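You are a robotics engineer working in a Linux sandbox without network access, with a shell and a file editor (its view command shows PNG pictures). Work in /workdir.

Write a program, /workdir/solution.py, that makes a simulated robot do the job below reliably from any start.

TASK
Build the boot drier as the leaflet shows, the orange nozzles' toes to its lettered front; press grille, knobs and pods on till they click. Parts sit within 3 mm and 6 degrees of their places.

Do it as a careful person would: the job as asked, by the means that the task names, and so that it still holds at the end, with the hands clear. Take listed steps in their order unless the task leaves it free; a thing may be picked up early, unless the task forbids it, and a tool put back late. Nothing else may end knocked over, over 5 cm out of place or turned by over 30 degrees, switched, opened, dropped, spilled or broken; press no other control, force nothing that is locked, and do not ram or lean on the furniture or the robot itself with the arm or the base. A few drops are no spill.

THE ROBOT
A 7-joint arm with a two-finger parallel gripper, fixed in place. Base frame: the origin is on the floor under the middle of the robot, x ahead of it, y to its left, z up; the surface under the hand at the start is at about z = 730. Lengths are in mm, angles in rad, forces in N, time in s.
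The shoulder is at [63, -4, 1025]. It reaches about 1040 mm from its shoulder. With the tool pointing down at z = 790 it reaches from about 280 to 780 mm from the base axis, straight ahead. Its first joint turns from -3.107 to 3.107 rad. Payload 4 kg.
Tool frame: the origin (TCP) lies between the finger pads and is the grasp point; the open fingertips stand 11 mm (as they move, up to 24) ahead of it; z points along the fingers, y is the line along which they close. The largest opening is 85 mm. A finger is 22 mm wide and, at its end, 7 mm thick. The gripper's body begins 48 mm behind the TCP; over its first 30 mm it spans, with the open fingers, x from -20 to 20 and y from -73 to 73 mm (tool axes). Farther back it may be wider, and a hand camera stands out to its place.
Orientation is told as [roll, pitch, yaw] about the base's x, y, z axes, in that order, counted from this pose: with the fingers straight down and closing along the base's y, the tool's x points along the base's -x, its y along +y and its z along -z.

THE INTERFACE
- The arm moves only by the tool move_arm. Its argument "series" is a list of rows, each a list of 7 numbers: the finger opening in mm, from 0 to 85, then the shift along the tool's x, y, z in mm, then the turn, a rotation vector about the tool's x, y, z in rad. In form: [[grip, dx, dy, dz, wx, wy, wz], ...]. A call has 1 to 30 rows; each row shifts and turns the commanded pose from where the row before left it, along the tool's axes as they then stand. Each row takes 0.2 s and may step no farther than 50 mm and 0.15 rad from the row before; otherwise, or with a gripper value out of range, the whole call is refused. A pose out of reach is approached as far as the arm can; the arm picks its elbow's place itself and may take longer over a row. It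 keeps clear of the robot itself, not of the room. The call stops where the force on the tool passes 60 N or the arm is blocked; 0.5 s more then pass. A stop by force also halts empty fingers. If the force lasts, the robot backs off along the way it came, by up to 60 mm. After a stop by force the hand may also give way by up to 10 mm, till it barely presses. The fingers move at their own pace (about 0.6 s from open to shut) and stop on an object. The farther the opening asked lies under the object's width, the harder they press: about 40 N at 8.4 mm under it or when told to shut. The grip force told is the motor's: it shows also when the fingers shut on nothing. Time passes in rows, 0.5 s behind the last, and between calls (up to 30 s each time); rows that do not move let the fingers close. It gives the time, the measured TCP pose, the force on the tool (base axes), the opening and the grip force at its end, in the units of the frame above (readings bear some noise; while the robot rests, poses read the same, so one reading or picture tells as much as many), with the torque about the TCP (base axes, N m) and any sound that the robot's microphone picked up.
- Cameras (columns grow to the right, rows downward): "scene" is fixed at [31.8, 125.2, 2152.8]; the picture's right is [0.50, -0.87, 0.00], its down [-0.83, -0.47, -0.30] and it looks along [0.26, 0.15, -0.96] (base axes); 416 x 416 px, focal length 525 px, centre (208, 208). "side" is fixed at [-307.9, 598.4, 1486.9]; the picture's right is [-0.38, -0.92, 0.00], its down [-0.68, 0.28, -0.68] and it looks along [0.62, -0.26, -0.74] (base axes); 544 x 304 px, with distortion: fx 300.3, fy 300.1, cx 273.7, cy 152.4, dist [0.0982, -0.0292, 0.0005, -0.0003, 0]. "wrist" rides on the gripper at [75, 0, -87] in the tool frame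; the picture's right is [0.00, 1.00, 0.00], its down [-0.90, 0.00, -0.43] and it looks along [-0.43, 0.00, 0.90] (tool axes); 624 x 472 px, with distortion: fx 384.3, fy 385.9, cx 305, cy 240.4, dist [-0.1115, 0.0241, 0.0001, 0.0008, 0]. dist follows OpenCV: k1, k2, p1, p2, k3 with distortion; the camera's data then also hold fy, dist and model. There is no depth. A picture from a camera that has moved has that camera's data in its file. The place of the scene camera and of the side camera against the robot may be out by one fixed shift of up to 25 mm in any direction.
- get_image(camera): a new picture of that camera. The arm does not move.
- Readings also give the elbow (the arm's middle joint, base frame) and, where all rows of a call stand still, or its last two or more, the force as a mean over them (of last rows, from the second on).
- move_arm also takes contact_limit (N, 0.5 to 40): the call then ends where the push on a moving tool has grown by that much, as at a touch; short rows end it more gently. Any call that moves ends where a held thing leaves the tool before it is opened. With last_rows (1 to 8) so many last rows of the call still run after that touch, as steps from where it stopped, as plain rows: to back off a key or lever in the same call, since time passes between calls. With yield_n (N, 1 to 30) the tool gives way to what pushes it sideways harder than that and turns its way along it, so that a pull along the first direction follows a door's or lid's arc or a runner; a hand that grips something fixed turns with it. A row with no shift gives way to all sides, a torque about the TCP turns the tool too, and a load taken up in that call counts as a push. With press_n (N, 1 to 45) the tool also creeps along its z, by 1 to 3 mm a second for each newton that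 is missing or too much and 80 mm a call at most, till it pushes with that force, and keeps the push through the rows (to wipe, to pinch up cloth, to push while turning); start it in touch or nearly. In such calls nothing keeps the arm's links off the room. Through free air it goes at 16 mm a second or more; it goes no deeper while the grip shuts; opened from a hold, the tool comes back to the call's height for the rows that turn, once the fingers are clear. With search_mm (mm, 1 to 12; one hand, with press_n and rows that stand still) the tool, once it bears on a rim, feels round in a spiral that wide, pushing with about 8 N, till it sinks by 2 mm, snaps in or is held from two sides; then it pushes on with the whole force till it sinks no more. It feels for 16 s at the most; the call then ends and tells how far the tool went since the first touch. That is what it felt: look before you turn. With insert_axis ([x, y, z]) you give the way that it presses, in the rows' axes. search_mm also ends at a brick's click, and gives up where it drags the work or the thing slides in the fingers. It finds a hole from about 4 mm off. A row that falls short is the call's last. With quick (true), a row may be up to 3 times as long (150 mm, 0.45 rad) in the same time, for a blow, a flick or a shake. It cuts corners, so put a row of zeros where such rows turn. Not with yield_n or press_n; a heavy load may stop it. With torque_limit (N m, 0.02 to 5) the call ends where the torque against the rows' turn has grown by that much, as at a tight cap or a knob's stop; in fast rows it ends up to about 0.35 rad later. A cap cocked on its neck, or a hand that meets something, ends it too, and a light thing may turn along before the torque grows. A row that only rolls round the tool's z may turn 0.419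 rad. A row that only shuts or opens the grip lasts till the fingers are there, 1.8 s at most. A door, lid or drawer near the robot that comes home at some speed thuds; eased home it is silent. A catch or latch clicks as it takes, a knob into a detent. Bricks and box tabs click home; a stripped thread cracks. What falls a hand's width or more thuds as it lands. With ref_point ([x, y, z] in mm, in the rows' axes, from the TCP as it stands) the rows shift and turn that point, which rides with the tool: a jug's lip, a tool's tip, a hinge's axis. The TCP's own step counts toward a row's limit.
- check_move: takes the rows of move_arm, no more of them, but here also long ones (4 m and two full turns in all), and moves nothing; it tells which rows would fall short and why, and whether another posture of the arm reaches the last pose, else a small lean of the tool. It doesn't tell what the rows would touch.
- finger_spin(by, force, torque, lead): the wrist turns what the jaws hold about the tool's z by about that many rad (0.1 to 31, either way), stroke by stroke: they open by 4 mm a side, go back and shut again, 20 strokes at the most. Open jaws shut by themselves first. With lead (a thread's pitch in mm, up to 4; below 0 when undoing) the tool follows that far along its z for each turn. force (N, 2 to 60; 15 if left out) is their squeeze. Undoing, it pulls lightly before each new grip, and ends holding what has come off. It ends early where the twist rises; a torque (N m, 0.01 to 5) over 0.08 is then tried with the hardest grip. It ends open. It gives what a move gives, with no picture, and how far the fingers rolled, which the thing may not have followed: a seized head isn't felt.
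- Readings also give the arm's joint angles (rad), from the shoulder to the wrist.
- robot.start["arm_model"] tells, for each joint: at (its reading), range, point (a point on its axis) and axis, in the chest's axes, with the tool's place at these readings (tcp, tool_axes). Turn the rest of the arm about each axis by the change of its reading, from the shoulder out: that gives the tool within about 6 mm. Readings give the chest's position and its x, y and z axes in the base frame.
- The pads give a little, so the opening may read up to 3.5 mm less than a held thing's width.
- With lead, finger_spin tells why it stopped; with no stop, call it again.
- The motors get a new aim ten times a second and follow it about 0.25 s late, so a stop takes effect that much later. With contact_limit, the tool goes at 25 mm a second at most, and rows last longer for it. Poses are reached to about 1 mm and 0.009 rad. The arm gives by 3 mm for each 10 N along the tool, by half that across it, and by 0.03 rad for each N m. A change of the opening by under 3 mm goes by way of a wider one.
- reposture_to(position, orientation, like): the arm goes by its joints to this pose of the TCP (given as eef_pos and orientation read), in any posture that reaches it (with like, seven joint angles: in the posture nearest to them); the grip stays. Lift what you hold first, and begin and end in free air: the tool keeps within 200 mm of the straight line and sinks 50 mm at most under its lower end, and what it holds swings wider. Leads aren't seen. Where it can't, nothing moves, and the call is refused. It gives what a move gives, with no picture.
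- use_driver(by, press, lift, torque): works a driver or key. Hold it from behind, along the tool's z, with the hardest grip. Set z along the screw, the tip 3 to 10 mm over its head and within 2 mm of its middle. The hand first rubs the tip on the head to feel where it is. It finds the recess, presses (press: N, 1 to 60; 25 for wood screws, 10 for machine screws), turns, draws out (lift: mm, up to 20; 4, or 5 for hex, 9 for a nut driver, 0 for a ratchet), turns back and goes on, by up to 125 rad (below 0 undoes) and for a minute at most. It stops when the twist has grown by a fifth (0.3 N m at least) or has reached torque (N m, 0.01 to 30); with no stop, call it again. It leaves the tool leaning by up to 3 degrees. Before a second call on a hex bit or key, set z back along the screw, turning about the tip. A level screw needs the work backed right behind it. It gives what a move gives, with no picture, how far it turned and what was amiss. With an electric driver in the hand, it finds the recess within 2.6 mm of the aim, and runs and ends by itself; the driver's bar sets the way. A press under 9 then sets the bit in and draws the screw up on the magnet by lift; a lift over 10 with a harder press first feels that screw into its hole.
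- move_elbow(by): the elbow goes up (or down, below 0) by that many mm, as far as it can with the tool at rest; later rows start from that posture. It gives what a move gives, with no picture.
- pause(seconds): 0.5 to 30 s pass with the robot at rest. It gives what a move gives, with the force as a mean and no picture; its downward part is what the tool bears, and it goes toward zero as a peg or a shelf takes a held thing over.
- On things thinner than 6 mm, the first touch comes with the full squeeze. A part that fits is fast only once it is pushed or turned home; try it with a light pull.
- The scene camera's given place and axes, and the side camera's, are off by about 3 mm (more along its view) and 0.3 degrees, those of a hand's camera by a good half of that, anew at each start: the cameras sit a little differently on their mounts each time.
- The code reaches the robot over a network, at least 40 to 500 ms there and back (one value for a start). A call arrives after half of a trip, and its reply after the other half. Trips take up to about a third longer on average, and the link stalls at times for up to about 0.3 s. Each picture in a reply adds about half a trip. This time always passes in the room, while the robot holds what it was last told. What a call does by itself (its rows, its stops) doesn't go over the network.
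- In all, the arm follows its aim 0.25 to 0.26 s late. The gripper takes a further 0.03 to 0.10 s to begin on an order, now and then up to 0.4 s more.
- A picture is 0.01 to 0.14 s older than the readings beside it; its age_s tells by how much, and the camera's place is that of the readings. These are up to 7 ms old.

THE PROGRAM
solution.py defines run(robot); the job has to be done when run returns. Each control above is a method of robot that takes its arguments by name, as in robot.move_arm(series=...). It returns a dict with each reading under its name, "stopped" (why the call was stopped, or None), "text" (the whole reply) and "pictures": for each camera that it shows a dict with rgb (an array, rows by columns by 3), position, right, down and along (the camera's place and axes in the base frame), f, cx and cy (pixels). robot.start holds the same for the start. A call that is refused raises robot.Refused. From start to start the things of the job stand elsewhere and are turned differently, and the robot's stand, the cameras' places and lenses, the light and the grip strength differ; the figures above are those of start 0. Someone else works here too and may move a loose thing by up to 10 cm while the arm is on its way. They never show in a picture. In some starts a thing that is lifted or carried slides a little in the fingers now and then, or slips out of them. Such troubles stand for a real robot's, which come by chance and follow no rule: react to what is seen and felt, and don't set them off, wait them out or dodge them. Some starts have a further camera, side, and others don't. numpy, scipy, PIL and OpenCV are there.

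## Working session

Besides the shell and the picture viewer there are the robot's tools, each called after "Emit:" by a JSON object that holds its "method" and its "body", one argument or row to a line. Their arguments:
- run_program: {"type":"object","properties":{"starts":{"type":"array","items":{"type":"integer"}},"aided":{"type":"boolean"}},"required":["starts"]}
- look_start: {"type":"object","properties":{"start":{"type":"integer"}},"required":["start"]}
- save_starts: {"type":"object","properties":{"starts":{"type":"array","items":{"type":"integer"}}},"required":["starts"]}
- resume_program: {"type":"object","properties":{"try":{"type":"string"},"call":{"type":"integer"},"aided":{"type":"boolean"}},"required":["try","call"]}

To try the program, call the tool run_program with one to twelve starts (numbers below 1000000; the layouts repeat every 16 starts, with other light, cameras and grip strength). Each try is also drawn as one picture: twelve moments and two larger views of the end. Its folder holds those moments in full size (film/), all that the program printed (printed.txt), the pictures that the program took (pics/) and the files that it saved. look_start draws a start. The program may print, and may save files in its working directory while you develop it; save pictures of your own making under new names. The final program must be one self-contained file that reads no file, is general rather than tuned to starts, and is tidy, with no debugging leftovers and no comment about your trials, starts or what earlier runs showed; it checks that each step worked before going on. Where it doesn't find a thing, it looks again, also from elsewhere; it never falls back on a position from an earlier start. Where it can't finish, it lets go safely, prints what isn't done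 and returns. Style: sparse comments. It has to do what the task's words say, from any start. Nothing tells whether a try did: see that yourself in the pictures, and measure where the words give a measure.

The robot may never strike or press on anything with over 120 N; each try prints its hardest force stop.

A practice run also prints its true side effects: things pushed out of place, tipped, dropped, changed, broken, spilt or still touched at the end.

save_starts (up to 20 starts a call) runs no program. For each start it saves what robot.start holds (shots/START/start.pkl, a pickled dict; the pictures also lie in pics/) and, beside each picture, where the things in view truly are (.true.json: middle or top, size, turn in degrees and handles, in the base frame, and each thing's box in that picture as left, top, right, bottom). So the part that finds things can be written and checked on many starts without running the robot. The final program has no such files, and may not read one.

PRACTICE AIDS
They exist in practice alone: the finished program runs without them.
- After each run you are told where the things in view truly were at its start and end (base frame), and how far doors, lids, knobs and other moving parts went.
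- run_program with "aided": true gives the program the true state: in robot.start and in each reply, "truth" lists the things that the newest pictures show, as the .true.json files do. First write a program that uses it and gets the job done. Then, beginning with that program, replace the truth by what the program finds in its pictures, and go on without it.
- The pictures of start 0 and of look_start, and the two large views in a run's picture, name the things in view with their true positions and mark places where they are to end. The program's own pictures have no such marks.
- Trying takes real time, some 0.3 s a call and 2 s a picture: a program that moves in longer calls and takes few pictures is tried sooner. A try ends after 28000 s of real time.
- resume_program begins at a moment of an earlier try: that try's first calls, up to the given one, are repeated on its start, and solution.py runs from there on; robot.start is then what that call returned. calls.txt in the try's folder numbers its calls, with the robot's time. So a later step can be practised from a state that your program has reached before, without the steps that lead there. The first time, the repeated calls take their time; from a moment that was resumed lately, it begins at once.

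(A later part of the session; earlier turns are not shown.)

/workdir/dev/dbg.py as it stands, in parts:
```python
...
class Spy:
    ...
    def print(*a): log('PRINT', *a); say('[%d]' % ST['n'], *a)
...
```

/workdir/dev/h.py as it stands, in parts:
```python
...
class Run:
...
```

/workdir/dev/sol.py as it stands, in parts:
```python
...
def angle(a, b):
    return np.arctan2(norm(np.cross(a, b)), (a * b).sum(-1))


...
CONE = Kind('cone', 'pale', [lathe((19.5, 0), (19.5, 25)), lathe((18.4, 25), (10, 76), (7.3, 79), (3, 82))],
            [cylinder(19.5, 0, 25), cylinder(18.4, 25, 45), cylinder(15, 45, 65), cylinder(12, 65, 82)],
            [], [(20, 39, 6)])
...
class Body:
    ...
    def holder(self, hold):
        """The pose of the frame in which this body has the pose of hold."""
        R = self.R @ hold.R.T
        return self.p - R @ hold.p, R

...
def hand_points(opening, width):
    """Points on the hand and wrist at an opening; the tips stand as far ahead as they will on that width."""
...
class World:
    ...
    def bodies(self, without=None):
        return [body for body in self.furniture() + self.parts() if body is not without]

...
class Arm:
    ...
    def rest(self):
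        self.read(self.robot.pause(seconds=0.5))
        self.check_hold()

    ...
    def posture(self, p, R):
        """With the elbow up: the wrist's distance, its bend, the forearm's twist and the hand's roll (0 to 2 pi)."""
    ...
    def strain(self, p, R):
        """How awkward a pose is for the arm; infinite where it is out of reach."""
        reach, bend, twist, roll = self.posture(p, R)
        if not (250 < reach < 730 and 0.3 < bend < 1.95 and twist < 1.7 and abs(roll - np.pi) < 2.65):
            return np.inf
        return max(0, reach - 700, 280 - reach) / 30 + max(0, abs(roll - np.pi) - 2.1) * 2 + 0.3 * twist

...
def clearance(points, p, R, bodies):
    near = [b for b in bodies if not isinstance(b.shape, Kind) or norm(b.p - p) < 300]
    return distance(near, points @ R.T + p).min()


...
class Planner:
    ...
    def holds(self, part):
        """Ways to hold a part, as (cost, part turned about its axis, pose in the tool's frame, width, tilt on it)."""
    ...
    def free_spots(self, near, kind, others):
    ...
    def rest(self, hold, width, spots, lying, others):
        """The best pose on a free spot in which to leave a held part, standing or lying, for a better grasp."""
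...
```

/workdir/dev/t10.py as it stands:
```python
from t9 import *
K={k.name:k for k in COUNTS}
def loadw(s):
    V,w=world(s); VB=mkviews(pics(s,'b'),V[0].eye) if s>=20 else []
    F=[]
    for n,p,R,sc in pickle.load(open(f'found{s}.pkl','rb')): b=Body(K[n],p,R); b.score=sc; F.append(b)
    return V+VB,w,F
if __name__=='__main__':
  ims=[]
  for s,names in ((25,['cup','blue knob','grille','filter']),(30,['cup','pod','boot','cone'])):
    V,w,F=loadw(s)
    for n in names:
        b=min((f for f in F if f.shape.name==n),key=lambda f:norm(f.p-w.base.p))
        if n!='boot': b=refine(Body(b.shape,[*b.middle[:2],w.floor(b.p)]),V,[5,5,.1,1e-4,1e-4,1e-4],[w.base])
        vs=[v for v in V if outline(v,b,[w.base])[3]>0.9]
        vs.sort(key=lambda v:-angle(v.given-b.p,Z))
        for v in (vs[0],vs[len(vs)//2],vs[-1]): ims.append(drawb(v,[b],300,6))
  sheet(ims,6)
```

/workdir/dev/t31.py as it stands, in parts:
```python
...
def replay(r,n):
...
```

```bash
cd /workdir; cut -c1-210 runs/011_start13/log.txt | grep -v "contact_limit" | head -230
```

```text
31 37s stock 20 of 20 ['red knob p[156.3 341.  740.3] lean1.5 yaw-0.0 sc1.00', 'blue knob p[339.6 113.8 743.3] lean92.6 yaw126.3 sc0.59']
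31 37s bearings eye [-0.88  0.3   1.12  1.43  0.3   1.38] bias [ 1.26 -0.27 -0.32] base  p[429.  420.5 797.2] lean0.0 yaw-45.0 sc0.00
31 37s == blue knob
41 68s  examine blue knob p[339.6 113.8 743.3] lean92.6 yaw126.3 sc0.59 -> blue knob p[353.9 124.6 742.7] lean87.0 yaw-52.4 sc0.83
41 68s  plan blue knob p[353.9 124.6 742.7] lean87.0 yaw-52.4 sc0.83 tilt3 beta90 op 46 roll3.4 VIA blue knob p[431.8 169.1 756. ] lean90.0 yaw120.0 sc0.00
45 82s  sight d [-0.5  0.4 -0. ] sc0.57
52 91s  hold [11.37 -0.11 16.88] vs plan [-0.63 -0.11 -0.  ] vs seen [-0.31 -0.35 -0.  ] rot [-0.3  0.1 -0.2] sc0.82
53 94s  PUT DOWN blue knob p[431.8 169.1 756. ] lean90.0 yaw120.0 sc0.00
56 100s  track d [-0.  0.  0.] rot [-0.  0.  0.] sc0.77
58 103s  low [-0.3  0.5  7.2] [ 0.1  0.6 -1.2]! lean0.2
60 105s == blue knob
71 134s  examine blue knob p[432.  169.7 754.8] lean90.0 yaw30.4 sc0.00 -> blue knob p[432.9 168.  754.9] lean87.1 yaw-149.1 sc0.98
71 134s  plan blue knob p[432.9 168.  754.9] lean87.1 yaw-149.1 sc0.98 tilt35 beta53 op 46 roll3.7 VIA blue knob p[116.2 516.3 742.2] lean0.0 yaw0.0 sc0.00
75 146s  sight d [-0.6  0.1 -0. ] sc1.00
82 156s  hold [-11.49   0.08  32.5 ] vs plan [-1.97  0.08  2.31] vs seen [-2.04 -0.3   1.08] rot [ 0.  -0.3 -0.4] sc0.79
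83 158s  PUT DOWN blue knob p[116.2 516.3 742.2] lean0.0 yaw0.0 sc0.00
86 165s  track d [ 1.83  0.05 -1.71] rot [-0.   1.3 -0. ] sc0.64
88 168s  low [-0.2 -0.2  8.1] [-0.2 -0.4  0.1]! lean0.3
90 171s == blue knob
99 187s  examine blue knob p[116.1 515.9 742.3] lean0.3 yaw0.2 sc0.00 -> blue knob p[115.2 516.6 742.1] lean0.0 yaw72.4 sc1.00
99 187s  plan blue knob p[115.2 516.6 742.1] lean0.0 yaw72.4 sc1.00 tilt0 beta0 op 46 roll5.0 
102 193s  sight d [ 0.  -0.4 -0. ] sc0.94
109 202s  hold [-0.59  0.09 29.45] vs plan [-0.59  0.09  0.57] vs seen [-0.51  0.02 -0.  ] rot [-0.3 -0.1 -0.4] sc0.75
113 210s  track d [-0. -0. -0.] rot [-0. -0. -0.] sc0.71
113 210s  base 1 views as is d [0. 0. 0.] yaw 0.00 sc0.79
113 210s  base 1 views as is d [0. 0. 0.] yaw 0.00 sc0.79
117 215s  low [ 0.5  0.6 19.9] [ 0.8  0.8 16.6] [-0.4 -0.3 14.3] [-0.1  0.2 -0. ]! lean0.1
117 215s  home True [-0.1  0.2 -0. ] snap
121 218s  placed vs held [-0.35  0.11  0.02] vs seat [-0.41  0.26  0.  ] sc0.69 
121 218s == red knob
131 240s  examine red knob p[156.3 341.  740.3] lean1.5 yaw-0.0 sc1.00 -> red knob p[156.3 341.1 741.4] lean1.5 yaw0.0 sc1.00
131 240s  plan red knob p[156.3 341.1 741.4] lean1.5 yaw0.0 sc1.00 tilt1 beta0 op 46 roll1.2 
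134 247s  sight d [-0.2  0.2  0. ] sc1.00
141 256s  hold [ 0.58 -0.03 29.16] vs plan [ 0.58 -0.03  0.27] vs seen [ 0.28 -0.17 -0.02] rot [-0.   0.6 -0.1] sc0.79
145 263s  track d [-0.  0. -0.] rot [-0.  0.  0.] sc0.80
145 263s  base 1 views as is d [0. 0. 0.] yaw 0.00 sc0.76
145 263s  base 1 views as is d [0. 0. 0.] yaw 0.00 sc0.76
149 267s  low [ 0.1  0.4 19.1] [ 0.  -0.3 16.4] [-0.2 -0.1 14.2] [-0.6 -0.3 -1.3] lean0.5
149 267s  home True [-0.6 -0.3 -1.3] snap
153 271s  placed vs held [0.65 0.3  1.32] vs seat [ 0.04 -0.   -0.  ] sc0.72 
153 271s == filter
153 271s  plan filter p[219.7 523.6 742.2] lean0.0 yaw0.0 sc0.96 tilt0 beta0 op 54 roll1.9 
156 274s  sight d [ 0.2 -0.  -0. ] sc1.00
163 284s  hold [-0.18 -0.15 34.31] vs plan [-0.18 -0.15  0.21] vs seen [-0.01  0.15  0.  ] rot [0.3 0.2 0. ] sc0.71
167 291s  track d [ 0. -0.  0.] rot [-0.  0.  0.] sc0.77
167 291s  base 1 views as is d [0. 0. 0.] yaw 0.00 sc0.69
167 291s  base 1 views as is d [0. 0. 0.] yaw 0.00 sc0.69
171 295s  low [-0.5 -0.7 16.1] [-0.4 -0.3 14.1] [ 0.4 -0.9 12.1] [ 0.5 -0.2 -0.2] lean0.1
171 295s  home True [ 0.5 -0.2 -0.2] 
175 299s  placed vs held [-0.31  0.19  0.17] vs seat [ 0.17 -0.05  0.  ] sc0.72 
175 299s == left pod
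175 299s  plan pod p[275.8 575.6 742.2] lean0.0 yaw0.0 sc0.81 tilt0 beta0 op 40 roll2.7 
178 304s  sight d [ 0.7  0.6 -0. ] sc0.70
185 313s  hold [-1.48  0.09 42.27] vs plan [-1.48  0.09  0.99] vs seen [-1.32 -0.83 -0.  ] rot [ 0.2 -0.  -0.1] sc0.35
189 321s  track d [-0. -0. -0.] rot [-0. -0.  0.] sc0.35
189 321s  base 1 views as is d [0. 0. 0.] yaw 0.00 sc0.82
189 321s  base 1 views as is d [0. 0. 0.] yaw 0.00 sc0.82
193 326s  low [-0.2 -0.6 18.7] [-0.1 -0.5 15.9] [-0.9  0.2 13.5] [-0.7  0.4  0.1]! lean0.4
193 326s  home True [-0.7  0.4  0.1] snap
197 330s  placed vs held [ 0.92 -0.46 -0.09] vs seat [ 0.24 -0.06 -0.  ] sc0.68 
197 330s == right pod
197 330s  plan pod p[620.2 247.1 742.2] lean0.0 yaw-0.0 sc0.90 tilt0 beta0 op 40 roll1.4 
200 335s  sight d [ 0.6 -0.3 -0. ] sc0.65
207 344s  hold [-0.61  0.09 41.3 ] vs plan [-0.61  0.09  0.02] vs seen [-0.64  0.03 -0.  ] rot [ 0.1 -0.2  0.1] sc0.57
212 356s  track d [-0.  0. -0.] rot [-0.  0.  0.] sc0.75
212 356s  base 1 views as is d [0. 0. 0.] yaw 0.00 sc0.76
212 356s  base 1 views as is d [0. 0. 0.] yaw 0.00 sc0.76
216 360s  low [-0.4 -0.8 18.6] [-0.  -0.4 16.2] [-0.6  0.  14.3] [-0.1  0.1  0.1]! lean0.1
216 360s  home True [-0.1  0.1  0.1] snap
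220 364s  placed vs held [-0.24 -0.24 -0.12] vs seat [-0.38 -0.16 -0.  ] sc0.79 
220 364s == grille
229 380s  examine grille p[311.5 201.2 742.2] lean0.0 yaw0.0 sc0.92 -> grille p[311.5 201.2 742.1] lean0.0 yaw-0.0 sc0.91
229 380s  plan grille p[311.5 201.2 742.1] lean0.0 yaw-0.0 sc0.91 tilt0 beta0 op 70 roll4.8 
232 384s  sight d [ 0.2  0.3 -0. ] sc1.00
239 394s  hold [-1.43  0.15 26.07] vs plan [-1.43  0.15 -0.53] vs seen [-0.42  0.49 -0.  ] rot [ 0.  -0.1 -0.1] sc0.72
243 402s  track d [ 0. -0.  0.] rot [-0. -0.  0.] sc0.94
243 402s  base 1 views as is d [0. 0. 0.] yaw 0.00 sc0.72
243 402s  base 1 views as is d [0. 0. 0.] yaw 0.00 sc0.72
247 406s  low [-0.3  0.4 25.3] [-0.6 -0.3 21.5] [-0.   0.4 20.5] [ 0.4  0.8 -0.2] lean0.2
248 408s  home True [ 0.1  0.2 -1. ] snap
252 412s  placed vs held [-0.26 -0.28  1.01] vs seat [-0.19 -0.12  0.  ] sc0.94 
252 412s == rear left riser
252 412s  plan riser p[311.6 612.8 742.2] lean0.0 yaw0.0 sc0.87 tilt0 beta0 op 52.6 roll3.0 
255 416s  sight d [ 0.1  0.1 -0. ] sc0.90
262 425s  hold [-0.56 -0.35 71.35] vs plan [-0.56 -0.35  0.09] vs seen [-0.56  0.05  0.  ] rot [ 0.3  0.  -0.1] sc0.74
266 434s  track d [ 0. -0.  0.] rot [ 0.  0. -0.] sc0.81
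266 434s  base 1 views as is d [0. 0. 0.] yaw 0.00 sc0.78
266 434s  base 1 views as is d [0. 0. 0.] yaw 0.00 sc0.78
270 438s  low [ 1.  -0.5 26.7] [-0.   0.5 24.7] [ 0.4  0.5 22.2] [0.3 0.2 0. ] lean0.4
270 438s  home True [0.3 0.2 0. ] 
274 443s  placed vs held [ 0.25 -0.14 -0.02] vs seat [ 0.5   0.03 -0.  ] sc0.71 
274 443s == rear right riser
274 443s  plan riser p[467.9  64.7 742.2] lean0.0 yaw0.0 sc0.83 tilt0 beta0 op 52.6 roll1.7 
277 448s  sight d [ 0.3 -0.4  0. ] sc0.93
284 456s  hold [-0.16 -0.11 72.06] vs plan [-0.16 -0.11  0.79] vs seen [-0.71  0.17  0.  ] rot [0.1 0.3 0.3] sc0.70
289 469s  track d [-0.  0. -0.] rot [ 0.  0. -0.] sc0.78
289 469s  base 1 views as is d [0. 0. 0.] yaw 0.00 sc0.77
289 469s  base 1 views as is d [0. 0. 0.] yaw 0.00 sc0.77
293 473s  low [-0.1  0.4 27.2] [ 0.   0.2 23.5] [ 0.1  0.6 22.1] [ 0.7 -0.1 -0.3] lean0.2
293 473s  home True [ 0.7 -0.1 -0.3] 
297 478s  placed vs held [-0.77  0.44  0.31] vs seat [-0.05  0.33 -0.  ] sc0.65 
297 478s == front left riser
297 478s  plan riser p[200.5 735.3 742.2] lean0.0 yaw0.0 sc0.90 tilt15 beta15 op 52.6 roll3.7 
300 484s  sight d [ 0.1 -0.4  0. ] sc0.99
307 492s  hold [-15.56  -0.36  69.7 ] vs plan [-0.03 -0.36  0.48] vs seen [0.39 0.74 0.1 ] rot [0.3 0.4 0. ] sc0.77
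311 502s  track d [ 0.  0. -0.] rot [ 0. -0. -0.] sc0.78
311 502s  base 1 views as is d [0. 0. 0.] yaw 0.00 sc0.72
311 502s  base 1 views as is d [0. 0. 0.] yaw 0.00 sc0.72
315 506s  low [ 0.5  0.2 26.9] [ 0.3  0.  23.8] [-0.4  0.9 21.9] [-0.4 -0.2 -0.3] lean0.1
315 506s  home True [-0.4 -0.2 -0.3] 
319 510s  placed vs held [0.08 0.69 0.27] vs seat [-0.32  0.51  0.  ] sc0.80 
319 510s == front right riser
319 510s  plan riser p[820.8 235.4 730.2] lean0.0 yaw0.0 sc0.79 tilt23 beta22 op 52.6 roll3.1 
322 518s  sight d [-0.4 -0.3 -0. ] sc1.00
329 526s  hold [-23.28  -0.34  66.31] vs plan [-0.32 -0.34 -0.38] vs seen [-0.23  0.04 -0.1 ] rot [ 0.3 -0.2  0.2] sc0.73
333 535s  track d [ 0. -0. -0.] rot [-0. -0.  0.] sc0.78
333 535s  base 1 views as is d [0. 0. 0.] yaw 0.00 sc0.62
333 535s  base 1 views as is d [0. 0. 0.] yaw 0.00 sc0.62
337 540s  low [-0.  -0.2 26.4] [-0.2 -0.4 24.1] [-0.3 -0.3 22.8] [ 0.2  0.1 -0.1]! lean0.3
337 540s  home True [ 0.2  0.1 -0.1] 
341 544s  placed vs held [-0.35  0.01  0.12] vs seat [-0.11  0.08  0.  ] sc0.72 
341 544s == rear left cup
341 544s  plan cup p[551.3 216.  742.2] lean0.0 yaw0.0 sc0.99 tilt0 beta0 op 76 roll2.2 
344 552s  sight d [0.  0.1 0. ] sc1.00
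351 562s  hold [-0.5   0.01 24.89] vs plan [-0.5   0.01 -0.43] vs seen [ 0.26 -0.24 -0.  ] rot [ 0.1 -0.2  0.1] sc0.86
355 569s  track d [ 0.  0. -0.] rot [ 0.  0. -0.] sc0.80
355 569s  base 1 views as is d [0. 0. 0.] yaw 0.00 sc0.78
355 569s  base 1 views as is d [0. 0. 0.] yaw 0.00 sc0.78
363 577s  low [-0.5  0.  75.6] [-0.6  0.1 73.1] [ 0.2 -1.  70.6] [-0.  -0.2 58.3] [-0.1  0.8 56.8] [ 0.9 -0.2 52.6] [ 0.7 -0.3 50.7] [ 0.4  0.1 48.3]! lean0.3
365 578s  track d [-0.  0.  0.] rot [-0.  0. -0.] sc0.65
366 588s    . {'press_n': 10, 'search_mm': 5, 'insert_axis': [-0.0019999986666669333, 0.004999969166737709, 0.9999855000517082]} [411.8, 501.9, 848.4] F [0.8, 1.8, -0.1] op 57.6  stopped in row 2: it sank and b
368 590s  low [-0.3 -0.8  0.1] lean1.5
368 590s  home True [-0.3 -0.8  0.1] 
372 594s  placed vs held [-0.16 -0.26 -0.15] vs seat [-0.41 -1.01  0.  ] sc0.82 
372 594s == rear right cup
372 594s  plan cup p[180.8 426.8 742.2] lean0.0 yaw-0.0 sc1.00 tilt0 beta0 op 76 roll1.1 
375 599s  sight d [ 0.3 -0.   0. ] sc1.00
382 609s  hold [-0.78 -0.01 24.9 ] vs plan [-0.78 -0.01 -0.42] vs seen [-0.07 -0.12 -0.  ] rot [-0.  -0.1  0.2] sc0.86
387 621s  track d [-0. -0.  0.] rot [ 0. -0. -0.] sc0.76
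387 621s  base 1 views as is d [0. 0. 0.] yaw 0.00 sc0.71
387 621s  base 1 views as is d [0. 0. 0.] yaw 0.00 sc0.71
395 630s  low [ 0.8  0.5 76.7] [ 0.9 -0.2 72.6] [-0.7 -0.  71.2] [-0.2  0.1 57.5] [-0.4 -0.  56.3] [-0.4 -0.2 52.5] [-0.3  0.1 51. ] [ 0.5 -0.1 -0.1] lean0.1
395 630s  home True [ 0.5 -0.1 -0.1] 
399 634s  placed vs held [-0.64 -0.03  0.1 ] vs seat [-0.09 -0.11 -0.  ] sc0.81 
399 634s == front left cup
399 634s  plan cup p[545.6  38.  742.2] lean0.0 yaw-0.0 sc1.00 tilt0 beta0 op 76 roll4.9 
402 640s  sight d [ 0.1 -0.   0. ] sc1.00
409 650s  hold [-0.    0.03 25.66] vs plan [-0.    0.03  0.34] vs seen [-0.24  0.65 -0.  ] rot [ 0.   0.1 -0.1] sc0.76
413 660s  track d [-0. -0. -0.] rot [ 0. -0.  0.] sc0.80
413 660s  base 1 views as is d [0. 0. 0.] yaw 0.00 sc0.69
413 660s  base 1 views as is d [0. 0. 0.] yaw 0.00 sc0.69
421 669s  low [ 1.1  0.3 75.4] [ 0.1 -0.4 72.7] [ 0.1 -0.3 71.9] [-0.2  0.9 56.7] [ 0.4 -0.2 57. ] [ 0.5  0.3 52.4] [-0.3 -0.5 51.3] [ 0.1  0.6 -0.3] lean0.3
421 669s  home True [ 0.1  0.6 -0.3] 
425 673s  placed vs held [ 0.69 -0.12  0.33] vs seat [ 0.83  0.46 -0.  ] sc0.80 
425 673s == front right cup
425 673s  plan cup p[ 19.  547.7 742.2] lean0.0 yaw-0.0 sc1.00 tilt0 beta0 op 76 roll1.2 
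428 677s  sight d [0.  0.1 0. ] sc1.00
435 687s  hold [ 0.2  -0.06 25.75] vs plan [ 0.2  -0.06  0.43] vs seen [ 0.02  0.13 -0.  ] rot [0.2 0.1 0.4] sc0.87
439 696s  track d [-0. -0.  0.] rot [ 0. -0.  0.] sc0.75
439 696s  base 1 views as is d [0. 0. 0.] yaw 0.00 sc0.68
439 696s  base 1 views as is d [0. 0. 0.] yaw 0.00 sc0.68
447 705s  low [-0.4 -0.2 74.7] [-0.4 -0.5 73.7] [ 0.1  0.3 71. ] [-0.1 -0.5 58.2] [-0.2  0.6 56.4] [ 0.2  0.3 51.9] [-0.1  0.2 51. ] [ 0.7 -0.1  0. ] lean0.2
447 705s  home True [ 0.7 -0.1  0. ] 
451 709s  placed vs held [-0.19  0.41 -0.03] vs seat [0.54 0.36 0.  ] sc0.77 
451 709s == left extension
451 709s  plan extension p[258.7 407.2 742.2] lean0.0 yaw-0.0 sc0.72 tilt0 beta0 op 52.6 roll5.4 
454 716s  sight d [-0.5 -0.3 -0. ] sc0.89
461 725s  hold [ 0.12 -0.14 53.09] vs plan [ 0.12 -0.14 -0.17] vs seen [-0.44 -0.11  0.  ] rot [ 0.1 -0.1  0.4] sc0.74
466 738s  track d [0. 0. 0.] rot [-0.  0.  0.] sc0.88
466 738s  base 1 views as is d [0. 0. 0.] yaw 0.00 sc0.73
466 738s  base 1 views as is d [0. 0. 0.] yaw 0.00 sc0.73
470 743s  low [ 0.7 -0.7 25.5] [ 0.  -0.  24.1] [ 0.  -0.1 22.5] [-0.1 -0.5  0. ] lean0.1
470 743s  home True [-0.1 -0.5  0. ] 
474 747s  placed vs held [-0.06  0.51 -0.03] vs seat [-0.18  0.05 -0.  ] sc0.86 
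474 747s == right extension
474 747s  plan extension p[646.6  92.6 742.2] lean0.0 yaw-0.0 sc0.97 tilt0 beta0 op 52.6 roll1.2 
477 753s  sight d [ 0.2 -0.6 -0. ] sc0.91
484 762s  hold [-0.25 -0.09 53.62] vs plan [-0.25 -0.09  0.36] vs seen [-0.48 -0.33  0.  ] rot [ 0.2 -0.  -0.3] sc0.75
489 775s  track d [ 0.  0. -0.] rot [-0. -0.  0.] sc0.85
489 775s  base 1 views as is d [0. 0. 0.] yaw 0.00 sc0.70
489 775s  base 1 views as is d [0. 0. 0.] yaw 0.00 sc0.70
493 780s  low [ 0.2 -1.2 26.3] [ 0.   0.7 24.4] [ 0.1  0.6 22.3] [ 0.3 -0.3  0.1]! lean0.1
493 780s  home True [ 0.3 -0.3  0.1] 
497 784s  placed vs held [-0.3   0.08 -0.12] vs seat [ 0.03 -0.22 -0.  ] sc0.89 
497 784s == left cone
497 784s  plan cone p[191.3 621.1 742.2] lean0.0 yaw0.0 sc0.84 tilt0 beta0 op 57 roll4.9 
500 790s  sight d [ 0.3  0.2 -0. ] sc0.92
507 800s  hold [-0.69 -0.18 36.33] vs plan [-0.69 -0.18 -0.4 ] vs seen [-0.3  -0.02 -0.  ] rot [ 0.1 -0.1 -0.2] sc0.76
512 812s  track d [-0. -0. -0.] rot [ 0. -0.  0.] sc0.93
512 812s  base 1 views as is d [0. 0. 0.] yaw 0.00 sc0.74
512 812s  base 1 views as is d [0. 0. 0.] yaw 0.00 sc0.74
516 816s  low [ 0.4 -0.5 26.5] [ 0.5 -0.5 24.4] [ 0.2 -0.2 21.9] [ 0.4 -0.1  0. ]! lean0.2
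516 816s  home True [ 0.4 -0.1  0. ] 
520 820s  placed vs held [ 0.38 -0.07 -0.01] vs seat [ 0.74 -0.16 -0.  ] sc0.88 
520 820s == right cone
520 820s  plan cone p[689.2 214.  742.2] lean0.0 yaw-0.0 sc0.88 tilt0 beta0 op 57 roll1.8 
523 826s  sight d [-0.1  0.2 -0. ] sc0.78
530 836s  hold [-1.05 -0.16 36.56] vs plan [-1.05 -0.16 -0.17] vs seen [-0.03 -0.56 -0.  ] rot [0.4 0.1 0.1] sc0.90
535 847s  track d [ 0. -0.  0.] rot [-0. -0.  0.] sc0.90
535 847s  base 1 views as is d [0. 0. 0.] yaw 0.00 sc0.71
535 847s  base 1 views as is d [0. 0. 0.] yaw 0.00 sc0.71
539 851s  low [-0.1  0.5 26.3] [-0.1  0.2 24.1] [-0.4 -0.5 21.7] [ 0.1  0.2 -0.1] lean0.2
539 851s  home True [ 0.1  0.2 -0.1] 
543 856s  placed vs held [-0.25  0.04  0.11] vs seat [-0.11  0.28 -0.  ] sc0.90 
543 856s == left boot
543 856s  plan boot p[112.7 650.7 742.2] lean0.0 yaw-135.1 sc0.90 tilt0 beta0 op 58 roll2.4 
546 862s  sight d [ 0.2  0.3 -0. ] sc1.00
553 871s  hold [-0.5 -0.2 63.1] vs plan [-0.5 -0.2  0.5] vs seen [-0.12 -0.07  0.  ] rot [0.1 0.1 0.1] sc0.85
557 879s  track d [-0.  0. -0.] rot [-0.  0. -0.] sc0.91
557 879s  base 1 views as is d [0. 0. 0.] yaw 0.00 sc0.64
557 879s  base 1 views as is d [0. 0. 0.] yaw 0.00 sc0.64
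561 883s  low [-0.5 -0.8 27.1] [ 0.3  0.2 24.3] [ 0.7 -0.  22. ] [ 0.  -0.3 -0.3] lean0.0
561 883s  home True [ 0.  -0.3 -0.3] 
565 887s  placed vs held [0.03 0.26 0.31] vs seat [ 0.06  0.01 -0.  ] sc0.86 yaw -0.1
565 887s == right boot
574 903s  examine boot p[726.3 142.8 742.2] lean0.0 yaw54.6 sc1.00 -> boot p[726.1 142.7 742.1] lean0.0 yaw54.2 sc0.95
574 903s  plan boot p[726.1 142.7 742.1] lean0.0 yaw54.2 sc0.95 tilt0 beta0 op 58 roll0.7 
578 916s  sight d [ 0.4 -0.1  0. ] sc1.00
585 924s  hold [-0.82  0.02 62.89] vs plan [-0.82  0.02  0.29] vs seen [-0.42 -0.15 -0.  ] rot [ 0.  -0.3 -0.1] sc0.79
590 935s  track d [ 0.  0. -0.] rot [-0.  0.  0.] sc0.87
590 935s  base 1 views as is d [0. 0. 0.] yaw 0.00 sc0.61
590 935s  base 1 views as is d [0. 0. 0.] yaw 0.00 sc0.61
594 940s  low [-0.3  0.9 27.9] [ 0.3 -0.2 23.5] [ 0.4 -0.1 22.4] [ 0.4 -0.4 -0.1] lean0.1
594 940s  home True [ 0.4 -0.4 -0.1] 
598 943s  placed vs held [0.27 0.05 0.05] vs seat [ 0.62 -0.34 -0.  ] sc0.85 yaw -0.3
598 943s  SURVEY
628 980s  base 10 views as is d [0. 0. 0.] yaw 0.00 sc0.68
628 980s  base 10 views as is d [0. 0. 0.] yaw 0.00 sc0.68
628 980s  onpost left boot 10 views d [ 0.1 -0.2  0.4] lean0.1 misfit0.13 sc0.96
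628 980s  onpost right boot 10 views d [ 0.6 -0.6  0.3] lean0.3 misfit0.27 sc0.97
```

View /workdir/runs/011_start13/film.png

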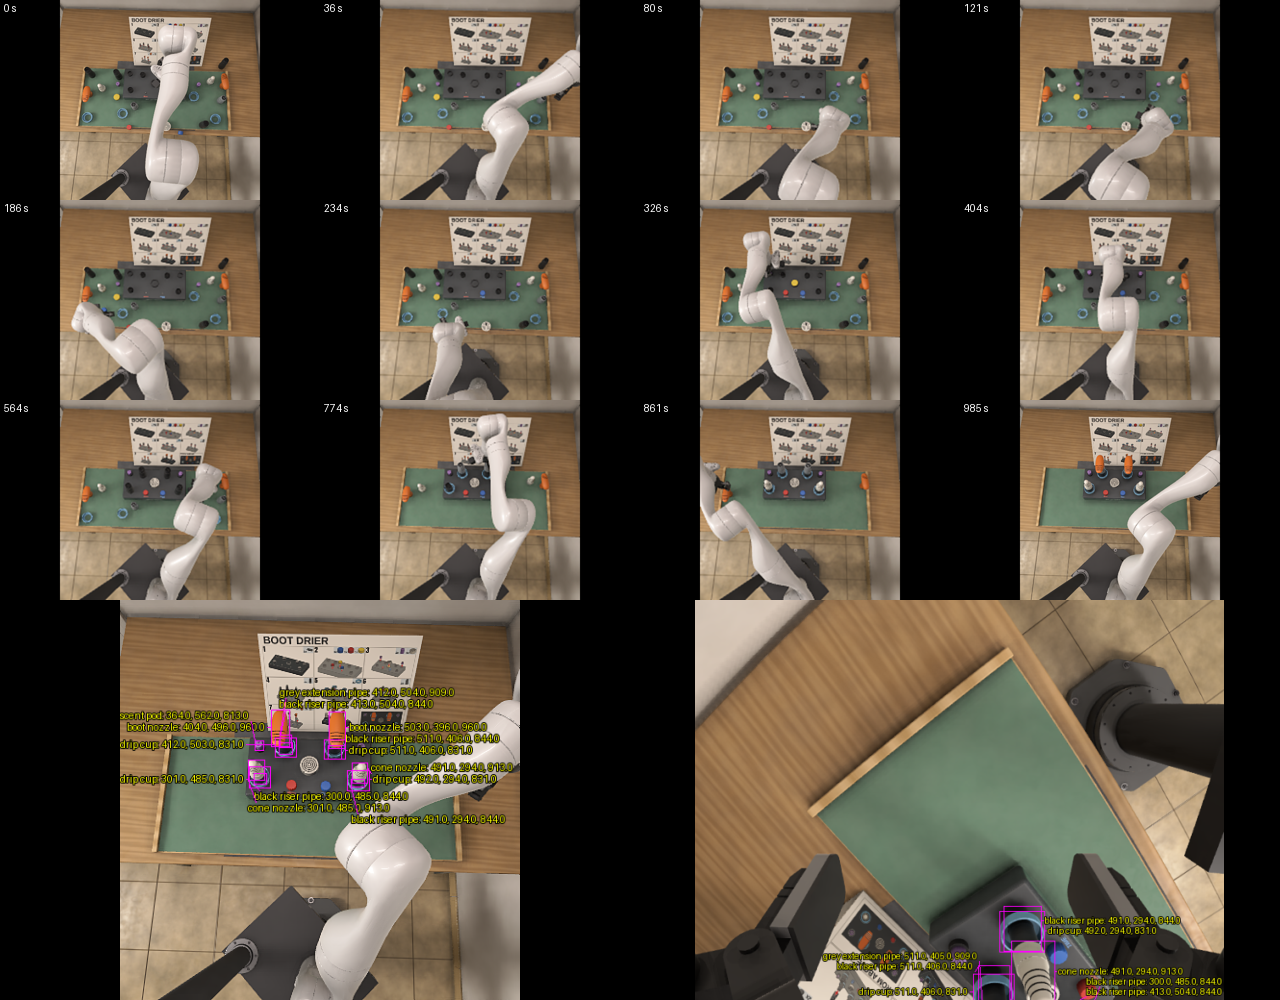

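```bash
cd /workdir; grep -n "" runs/011_start2/log.txt | cut -c1-230 | awk -F'[: ]' '$2>=436 && $2<=620' | head -70; echo; cut -c1-260 runs/011_start3/log.txt | head -40
```

```text
179:438 825s  low [ 2.   0.7 27.6] [-0.1  0.3 24. ] [ 0.3  0.6 21.3] [-0.8  0.3 -0.1] lean0.1
180:438 825s  home True [-0.8  0.3 -0.1] 
181:442 830s  placed vs held [-0.15 -0.23  0.05] vs seat [-0.95  0.05 -0.  ] sc0.81 
182:442 830s == left cone
183:442 830s  plan cone p[633.6 202.  742.4] lean0.0 yaw0.0 sc0.81 tilt0 beta0 op 57 roll4.6 
184:445 836s  sight d [-0.1 -0.1 -0. ] sc0.71
185:452 848s  hold [ 0.69  0.28 37.07] vs plan [0.69 0.28 0.34] vs seen [-0.44  0.52  0.  ] rot [-0.4  0.1 -0.1] sc0.84
186:454 855s    . {} [546.2, 314.9, 1011.0] F [-1.4, 0.3, 0.8] op 0.1 thud stopped in row 14: the held thing left the tool; the commanded pose is now the measured one 
187:455 856s PRINT left cone: it slipped out of the fingers
188:456 858s  SURVEY
189:486 906s  base 10 views as is d [0. 0. 0.] yaw 0.00 sc0.63
190:486 906s  base 10 views as is d [0. 0. 0.] yaw 0.00 sc0.63
191:486 906s  onpost left extension 10 views d [-0.1 -0.8 -0.3] lean0.2 misfit0.31 sc0.90
192:486 906s  onpost right extension 10 views d [-0.7  0.1 -0.5] lean0.3 misfit0.35 sc0.94
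193:486 906s  onpost front left cup 10 views d [-0.9 -0.3  0. ] lean0.4 misfit0.31 sc0.89
194:486 906s  onpost front right cup 10 views d [ 0.7 -0.  -0.2] lean0.2 misfit0.25 sc0.88
195:486 906s  onpost left cone 10 views d [-2.3 -0.1  2.1] lean2.9 misfit0.77 sc0.19
196:486 906s  onpost right cone 10 views d [ 0.9 -0.5  6.7] lean2.2 misfit2.35 sc0.20
197:486 906s stock 4 of 4 ['cone p[655.6 207.4 765.1] lean100.2 yaw36.6 sc0.75']
198:486 906s == left cone
199:486 906s  plan cone p[225.  585.  742.4] lean0.0 yaw0.0 sc0.86 tilt0 beta0 op 57 roll1.6 
200:489 920s  sight d [ 0.4 -0.1 -0. ] sc0.75
201:496 932s  hold [ 0.05 -0.02 37.57] vs plan [ 0.05 -0.02  0.84] vs seen [-0.76  0.24  0.  ] rot [0.3 0.2 0.1] sc0.89
202:500 941s  track d [ 0. -0. -0.] rot [ 0.  0. -0.] sc0.88
203:500 941s  base 1 views as is d [0. 0. 0.] yaw 0.00 sc0.68
204:500 941s  base 1 views as is d [0. 0. 0.] yaw 0.00 sc0.68
205:504 947s  low [ 0.4  0.  26.6] [ 0.9  0.  24.8] [-0.7  0.  21.2] [ 0.3  0.5 -0.1] lean0.3
206:504 947s  home True [ 0.3  0.5 -0.1] 
207:508 953s  placed vs held [-0.33  0.04  0.09] vs seat [-0.01  0.54 -0.  ] sc0.88 
208:508 953s == right cone
209:517 972s  examine cone p[655.6 207.4 765.1] lean100.2 yaw36.6 sc0.75 -> cone p[655.7 207.4 765.2] lean100.3 yaw36.5 sc0.85
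210:517 972s  plan cone p[655.7 207.4 765.2] lean100.3 yaw36.5 sc0.85 tilt3 beta98 op 57 roll5.1 VIA cone p[520.   42.4 761.9] lean90.0 yaw90.0 sc0.00
211:520 983s  sight d [-0.  -0.4 -0. ] sc0.82
212:527 995s  hold [19.76 -0.13 14.64] vs plan [-0.07 -0.13  0.52] vs seen [-0.36 -0.04 -0.08] rot [ 0.3  0.1 -0.1] sc0.91
213:528 998s  PUT DOWN cone p[520.   42.4 761.9] lean90.0 yaw90.0 sc0.00
214:532 1009s  track d [-0. -0. -0.] rot [ 0. -0. -0.] sc0.85
215:534 1014s    . {'contact_limit': 4} [520.0, 61.1, 778.3] F [-1.0, 0.0, -0.5] op 37.7  stopped in row 4: the force on the tool changed by as much as was asked; the commanded pose now lies on the ro 
216:534 1014s  low [-0.2 -0.4  8.6] [-0.4 -0.1 -1. ]! lean0.3
217:536 1017s == right cone
218:547 1044s  examine cone p[519.6  42.3 761. ] lean90.2 yaw-70.1 sc0.00 -> cone p[519.4  45.7 764.8] lean99.9 yaw179.7 sc0.98
219:547 1044s  plan cone p[519.4  45.7 764.8] lean99.9 yaw179.7 sc0.98 tilt2 beta98 op 57 roll1.3 VIA cone p[520.1  14.1 761.9] lean90.0 yaw90.0 sc0.00
220:550 1055s  sight d [ 0.3  0.2 -0. ] sc1.00
221:557 1067s  hold [19.23 -0.03 14.28] vs plan [-0.59 -0.03  0.16] vs seen [-0.29  0.7  -0.17] rot [ 0.2  0.6 -0. ] sc0.90
222:558 1070s  PUT DOWN cone p[520.1  14.1 761.9] lean90.0 yaw90.0 sc0.00
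223:561 1073s  track d [-0.  0. -0.] rot [-0.  0. -0.] sc0.89
224:563 1078s    . {'contact_limit': 4} [519.5, 31.3, 777.7] F [-0.6, -0.6, 0.0] op 37.6  stopped in row 4: the force on the tool changed by as much as was asked; the commanded pose now lies on the ro 
225:563 1078s  low [-0.2  0.   7.9] [-1.1 -0.9 -1.3]! lean0.1
226:565 1081s == right cone
227:576 1107s  examine cone p[519.   13.2 760.6] lean89.9 yaw158.3 sc0.00 -> cone p[517.6  16.8 766. ] lean100.9 yaw179.5 sc0.98
228:576 1107s  plan cone p[517.6  16.8 766. ] lean100.9 yaw179.5 sc0.98 tilt4 beta105 op 57 roll1.6 VIA cone p[534.2  -0.  761.9] lean90.0 yaw90.0 sc0.00
229:579 1120s  sight d [0.5 0.6 0. ] sc1.00
230:586 1132s  hold [18.9   0.01 12.  ] vs plan [-0.42  0.01  0.45] vs seen [ 0.44 -0.47 -0.  ] rot [ 0.3 -0.  -0.2] sc0.92
231:587 1135s  PUT DOWN cone p[534.2  -0.  761.9] lean90.0 yaw90.0 sc0.00
232:590 1138s  track d [-0. -0. -0.] rot [-0. -0. -0.] sc0.85
233:592 1142s    . {'contact_limit': 4} [533.8, 17.3, 778.3] F [0.2, -0.4, 0.7] op 37.7  stopped in row 3: the force on the tool changed by as much as was asked; the commanded pose now lies on the ro 
234:592 1142s  low [0.2 1.3 6.7] [-0.9  1.  -0.4]! lean0.1
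235:594 1146s == right cone
236:605 1172s  examine cone p[533.4   0.9 761.5] lean89.9 yaw28.1 sc0.00 -> cone p[533.3   4.5 764.7] lean100.0 yaw-179.9 sc0.99
237:605 1172s  plan cone p[533.3   4.5 764.7] lean100.0 yaw-179.9 sc0.99 tilt3 beta98 op 57 roll1.4 VIA cone p[534.2  -0.  761.9] lean90.0 yaw90.0 sc0.00
238:608 1184s  sight d [0.2 0.4 0. ] sc1.00
239:615 1196s  hold [19.52 -0.12 14.82] vs plan [-0.3  -0.12  0.7 ] vs seen [-0.61 -0.25 -0.15] rot [ 0.4  0.1 -0.6] sc0.90
240:616 1198s  PUT DOWN cone p[534.2  -0.  761.9] lean90.0 yaw90.0 sc0.00
241:619 1202s  track d [-0.  0. -0.] rot [-0. -0.  0.] sc0.90

31 42s stock 20 of 20 ['extension p[ 685.1 -371.2  752. ] lean96.0 yaw88.1 sc0.95']
31 42s bearings eye [ 1.61  1.53 -1.3   1.68 -2.96  0.25] bias [-0.31 -0.81  0.02] base  p[549.9  -5.6 797.7] lean0.0 yaw-90.0 sc0.00
31 42s == blue knob
31 42s  plan blue knob p[ 303.8 -465.   730.7] lean0.0 yaw0.0 sc0.85 tilt0 beta0 op 46 roll5.0 
34 56s  sight d [-0.6 -0.3 -0. ] sc0.70
41 67s  hold [-0.56  0.17 29.27] vs plan [-0.56  0.17  0.38] vs seen [-0.19  0.19 -0.  ] rot [-0.1 -0.4  0.1] sc0.71
43 74s    . {} [488.7, -164.1, 878.0] F [1.5, 4.3, 0.1] op 0.0  stopped in row 15: the held thing left the tool; the commanded pose is now the measured one 
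44 75s PRINT blue knob: it slipped out of the fingers
45 76s  SURVEY
75 118s  base 10 views as is d [0. 0. 0.] yaw 0.00 sc0.56
75 118s  base 10 views fit d [ 0.  -0.1  0. ] yaw 0.02 sc0.56
75 118s  onpost blue knob 10 views d [-3.6  0.7  1.1] lean0.4 misfit1.29 sc0.00
75 118s stock 20 of 20 ['extension p[ 684.9 -371.   752.9] lean96.2 yaw88.1 sc0.95', 'blue knob p[ 456.8 -198.8  758.2] lean100.2 yaw74.3 sc0.79']
75 118s == blue knob
85 151s  examine blue knob p[ 456.8 -198.8  758.2] lean100.2 yaw74.3 sc0.79 -> blue knob p[ 475.7 -204.1  755.7] lean90.8 yaw-105.4 sc0.87
85 151s PRINT blue knob: no blue knob is in reach
86 159s  SURVEY
116 205s  base 10 views as is d [0. 0. 0.] yaw 0.00 sc0.56
116 205s  base 10 views fit d [-0.  -0.1  0. ] yaw 0.01 sc0.56
116 205s  onpost blue knob 10 views d [-3.6  0.9  0.8] lean0.2 misfit1.28 sc0.00
116 205s stock 20 of 20 ['extension p[ 684.8 -371.2  752.7] lean96.2 yaw88.2 sc0.94', 'blue knob p[ 456.7 -198.9  758.1] lean99.3 yaw73.8 sc0.80']
116 205s == blue knob
126 237s  examine blue knob p[ 456.7 -198.9  758.1] lean99.3 yaw73.8 sc0.80 -> blue knob p[ 475.6 -204.   755.9] lean90.9 yaw-105.2 sc0.83
126 237s PRINT blue knob: no blue knob is in reach
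127 246s  SURVEY
157 291s  base 10 views as is d [0. 0. 0.] yaw 0.00 sc0.55
157 291s  base 10 views fit d [ 0.1 -0.1  0. ] yaw 0.00 sc0.55
157 291s  onpost blue knob 10 views d [-3.6 -0.2  0.5] lean0.4 misfit1.25 sc0.00
157 291s stock 20 of 20 ['extension p[ 685.1 -371.2  752.6] lean96.0 yaw88.3 sc0.95', 'blue knob p[ 456.8 -198.9  758.2] lean99.9 yaw73.7 sc0.81']
157 291s == blue knob
167 322s  examine blue knob p[ 456.8 -198.9  758.2] lean99.9 yaw73.7 sc0.81 -> blue knob p[ 475.6 -204.   755.7] lean90.7 yaw-105.5 sc0.84
167 322s PRINT blue knob: no blue knob is in reach
168 330s  SURVEY
198 375s  base 10 views as is d [0. 0. 0.] yaw 0.00 sc0.56
198 375s  base 10 views fit d [ 0.1 -0.1  0. ] yaw 0.02 sc0.56
198 375s  onpost blue knob 10 views d [-3.7  0.3  0.6] lean0.3 misfit1.26 sc0.00
198 375s stock 20 of 20 ['extension p[ 685.1 -371.   752.6] lean96.1 yaw88.1 sc0.93', 'blue knob p[ 456.7 -198.7  758.4] lean100.5 yaw74.2 sc0.80']
198 375s == blue knob
208 408s  examine blue knob p[ 456.7 -198.7  758.4] lean100.5 yaw74.2 sc0.80 -> blue knob p[ 475.7 -204.2  755.7] lean90.8 yaw-105.9 sc0.80
208 408s PRINT blue knob: no blue knob is in reach
```

```bash
cd /workdir; cat dev/t31.py; cat dev/t14.py; cat dev/t9.py
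```

```text
from h import *
class Rb: pass
def mkarm(s):
    r=Rb(); r.start=pickle.load(open(f'../shots/{s%16}/start.pkl','rb')); return Arm(r)
def replay(r,n):
    x=r.by[n]
    if not hasattr(r,'w'):
        V=[r.view(y) for y in r.rec[:10]]; r.w=World(V,find_tray(V),mb(x['base'],BASE))
    w=r.w; w.base=mb(x['base'],BASE)
    steps=leaflet_steps(); w.loose=[mb(d) for d in x['loose']]; w.placed={s:mb(x['placed'][s.label]) for s in steps if s.label in x['placed']}
    arm=mkarm(int(r.dir.split('start')[-1])); arm.p,arm.R=x['hand']; arm.roll=arm.posture(arm.p,arm.R)[3]
    return w,arm,Planner(arm,w),steps
from t10 import *
class Rb: pass
def mkarm(s):
    r=Rb(); r.start=pickle.load(open(f'../shots/{s%16}/start.pkl','rb')); return Arm(r)
if __name__=='__main__':
  for s in map(int,sys.argv[1:]):
    V,w,F=loadw(s); w.loose=F; arm=mkarm(s); pl=Planner(arm,w); t0=time.time(); out=[]
    for slot in leaflet_steps():
        t1=time.time(); c=[(pl.grasp(p,slot),p) for p in w.loose if p.shape is slot.kind]
        (cost,g),p=min(c,key=lambda x:x[0][0]); n=0
        while True:
            if g is None: out.append(f'NONE {slot.label} {p.p.round()} lean {np.degrees(p.lean):.0f}'); break
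            P,R=g.pose(); tl=np.degrees(angle(R[:,2],-Z)); b=np.degrees(angle(g.hold.R[:,2],-Z))
            if cost>3 or not g.direct: out.append(f'{slot.label} c{cost:.1f} at{p.p.round()} tilt{tl:.0f} beta{b:.0f} op{g.opening-g.width} '+('' if g.direct else f'-> lean{np.degrees(g.goal.lean):.0f} {g.goal.p.round()}'))
            if g.direct or n>3: break
            w.loose.remove(p); p=g.goal; w.loose.append(p); cost,g=pl.grasp(p,slot); n+=1
        w.loose.remove(p); w.placed[slot]=slot.body(w)
    print(s,'%.0fs'%(time.time()-t0),'\n    '.join(['']+out))
from h import *
NM=dict(riser='riser',cup='cup',ext='extension',boot='boot',cone='cone',filter='filter',pod='pod')
def world(s):
    V=mkviews(pics(s)); tr=find_tray(V); b=calibrate(find_base(V,tr),V)
    return V,World(V,tr,b)
if __name__=='__main__':
  for s in map(int,sys.argv[1:]):
    V,w=world(s); t0=time.time(); F=find_parts(COUNTS,V,w,w.tray.p,620)
    print(s,len(F),'%.1fs'%(time.time()-t0),'z %.2f'%(w.base.p[2]-797),'min %.2f'%min(p.score for p in F), 'missing',[k.name for k in COUNTS if sum(p.shape is k for p in F)<COUNTS[k]])
    for t in truth(s):
        c=[p for p in F if p.shape.name==NM[SHORT[t['name']]]]
        if not c: continue
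        cen=lambda p:(lambda P:(P.max(0)+P.min(0))/2)(np.vstack(p.shape.pieces))
        e=min((p.world(cen(p))-t['centre'] for p in c),key=norm)
        if norm(e)>3: print('   off',t['name'],t['centre'],e,t['tilt'])
    for p in F:
        if w.doubts(p): print('   ',p.shape.name,p.p.round(),'lean %.0f sc %.2f'%(np.degrees(p.lean),p.score))
    pickle.dump([(p.shape.name,p.p,p.R,p.score) for p in F],open(f'found{s}.pkl','wb'))
```

```bash
cd /workdir/dev; cat > t33.py <<'E'
from t31 import *
r=Run('011_start2'); w,arm,pl,steps=replay(r,550)
part=[p for p in w.loose if p.shape is CONE][0]; others=w.bodies(without=part)
spots=pl.free_spots(part.p,CONE,others); print([s[1].round() for s in spots], part.p, part.R[:,2])
for cost,turned,hold,width,tilt in pl.holds(part):
    p,R=turned.holder(hold)
    if tilt<1.15 and abs(R[2,1])<0.3:
        print('cost %.1f tilt %.0f lean %.0f'%(cost,np.degrees(tilt),np.degrees(angle(R[:,2],-Z))),hold.p.round(),'strain %.1f'%arm.strain(p,R),np.array(arm.posture(p,R)).round(2),'self %.1f oth %.1f'%(clearance(hand_points(57,39),p,R,[turned]),clearance(hand_points(57,39),p,R,others)),'rest',pl.rest(hold,width,spots,False,others)[0])
E
python t33.py | head -50
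```

```text
[array([533.,  43., 742.]), array([533., 100., 742.]), array([476., 100., 742.]), array([575.,   1., 742.]), array([589.,  72., 742.]), array([434., 142., 742.]), array([179., 454., 742.])] [519.39  45.68 764.82] [ 0.01  0.99 -0.17]
cost 1.0 tilt 60 lean 40 [17.  0. 27.] strain 1.1 [536.66   1.15   0.65   0.6 ] self 9.0 oth 5.1 rest inf
cost 1.9 tilt 60 lean 40 [17.  0. 30.] strain 1.1 [537.6    1.15   0.64   0.6 ] self 9.0 oth 4.3 rest inf
cost 1.2 tilt 53 lean 47 [16.  0. 29.] strain 1.2 [554.75   1.27   0.69   0.55] self 9.0 oth -3.2 rest inf
cost 2.1 tilt 53 lean 47 [16.  0. 32.] strain 1.2 [555.83   1.28   0.69   0.55] self 9.0 oth -1.2 rest inf
cost 1.4 tilt 45 lean 55 [14.  0. 31.] strain 1.3 [573.52   1.39   0.74   0.51] self 9.0 oth -6.5 rest 1.95665835477944
cost 2.3 tilt 45 lean 55 [14.  0. 34.] strain 1.3 [574.73   1.4    0.73   0.51] self 9.1 oth -4.4 rest 1.9563742073433372
cost 1.9 tilt 60 lean 42 [17.  0. 27.] strain 0.4 [600.02   1.41   0.49   0.91] self 9.0 oth -1.4 rest inf
cost 2.8 tilt 60 lean 42 [17.  0. 30.] strain 0.4 [601.42   1.42   0.49   0.91] self 9.0 oth 0.8 rest inf
cost 2.1 tilt 53 lean 49 [16.  0. 29.] strain 0.5 [611.33   1.5    0.56   0.86] self 9.0 oth -2.9 rest inf
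cost 3.0 tilt 53 lean 49 [16.  0. 32.] strain 0.5 [612.81   1.51   0.56   0.86] self 9.0 oth -4.8 rest inf
cost 2.2 tilt 45 lean 57 [14.  0. 31.] strain 0.6 [622.68   1.6    0.63   0.83] self 9.0 oth -11.7 rest 1.95665835477944
cost 3.1 tilt 45 lean 57 [14.  0. 34.] strain 0.6 [624.23   1.6    0.62   0.83] self 9.1 oth -9.2 rest 1.9563742073433372
cost 2.2 tilt 45 lean 57 [-14.   0.  31.] strain 0.3 [527.17   1.26   0.89   3.28] self 9.0 oth -20.1 rest 2.9471668110853777
cost 3.1 tilt 45 lean 57 [-14.   0.  34.] strain 0.3 [528.05   1.26   0.89   3.29] self 9.1 oth -22.2 rest 2.9403111510917253
cost 2.1 tilt 53 lean 49 [-16.   0.  29.] strain 0.3 [500.51   1.11   0.9    3.29] self 9.0 oth -11.9 rest 3.391298138434987
cost 3.0 tilt 53 lean 49 [-16.   0.  32.] strain 0.3 [501.19   1.12   0.9    3.3 ] self 9.0 oth -12.5 rest 3.384830816309446
cost 1.9 tilt 60 lean 42 [-17.   0.  27.] strain 0.3 [474.9    0.96   0.91   3.31] self 9.0 oth -1.4 rest inf
cost 2.8 tilt 60 lean 42 [-17.   0.  30.] strain 0.3 [475.36   0.97   0.91   3.32] self 9.0 oth 0.8 rest inf
cost 1.4 tilt 45 lean 55 [-14.   0.  31.] strain 0.2 [573.52   1.39   0.74   3.65] self 9.0 oth -16.8 rest 2.9471668110853777
cost 2.3 tilt 45 lean 55 [-14.   0.  34.] strain 0.2 [574.73   1.4    0.73   3.65] self 9.1 oth -18.5 rest 2.9403111510917253
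cost 1.2 tilt 53 lean 47 [-16.   0.  29.] strain 0.2 [554.75   1.27   0.69   3.69] self 9.0 oth -15.9 rest 3.391298138434987
cost 2.1 tilt 53 lean 47 [-16.   0.  32.] strain 0.2 [555.83   1.28   0.69   3.69] self 9.0 oth -13.8 rest 3.384830816309446
cost 1.0 tilt 60 lean 40 [-17.   0.  27.] strain 0.2 [536.66   1.15   0.65   3.74] self 9.0 oth 3.4 rest inf
cost 1.9 tilt 60 lean 40 [-17.   0.  30.] strain 0.2 [537.6    1.15   0.64   3.75] self 9.0 oth 2.0 rest inf
cost 2.2 tilt 45 lean 57 [-14.   0.  31.] strain 0.2 [622.68   1.6    0.63   3.97] self 9.0 oth -15.9 rest 2.9471668110853777
cost 3.1 tilt 45 lean 57 [-14.   0.  34.] strain 0.2 [624.23   1.6    0.62   3.97] self 9.1 oth -17.5 rest 2.9403111510917253
cost 2.1 tilt 53 lean 49 [-16.   0.  29.] strain 0.2 [611.33   1.5    0.56   4.  ] self 9.0 oth -17.5 rest 3.391298138434987
cost 3.0 tilt 53 lean 49 [-16.   0.  32.] strain 0.2 [612.81   1.51   0.56   4.01] self 9.0 oth -15.6 rest 3.384830816309446
cost 1.9 tilt 60 lean 42 [-17.   0.  27.] strain 0.1 [600.02   1.41   0.49   4.05] self 9.0 oth -1.4 rest inf
cost 2.8 tilt 60 lean 42 [-17.   0.  30.] strain 0.1 [601.42   1.42   0.49   4.05] self 9.0 oth -0.3 rest inf
cost 1.9 tilt 60 lean 42 [17.  0. 27.] strain inf [474.9    0.96   0.91   0.17] self 9.0 oth -1.4 rest inf
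cost 2.8 tilt 60 lean 42 [17.  0. 30.] strain inf [475.36   0.97   0.91   0.17] self 9.0 oth 0.8 rest inf
cost 2.1 tilt 53 lean 49 [16.  0. 29.] strain inf [500.51   1.11   0.9    0.15] self 9.0 oth -1.9 rest inf
cost 3.0 tilt 53 lean 49 [16.  0. 32.] strain inf [501.19   1.12   0.9    0.16] self 9.0 oth 0.1 rest inf
cost 2.2 tilt 45 lean 57 [14.  0. 31.] strain inf [527.17   1.26   0.89   0.14] self 9.0 oth -2.9 rest 1.95665835477944
cost 3.1 tilt 45 lean 57 [14.  0. 34.] strain inf [528.05   1.26   0.89   0.15] self 9.1 oth -1.3 rest 1.9563742073433372
```

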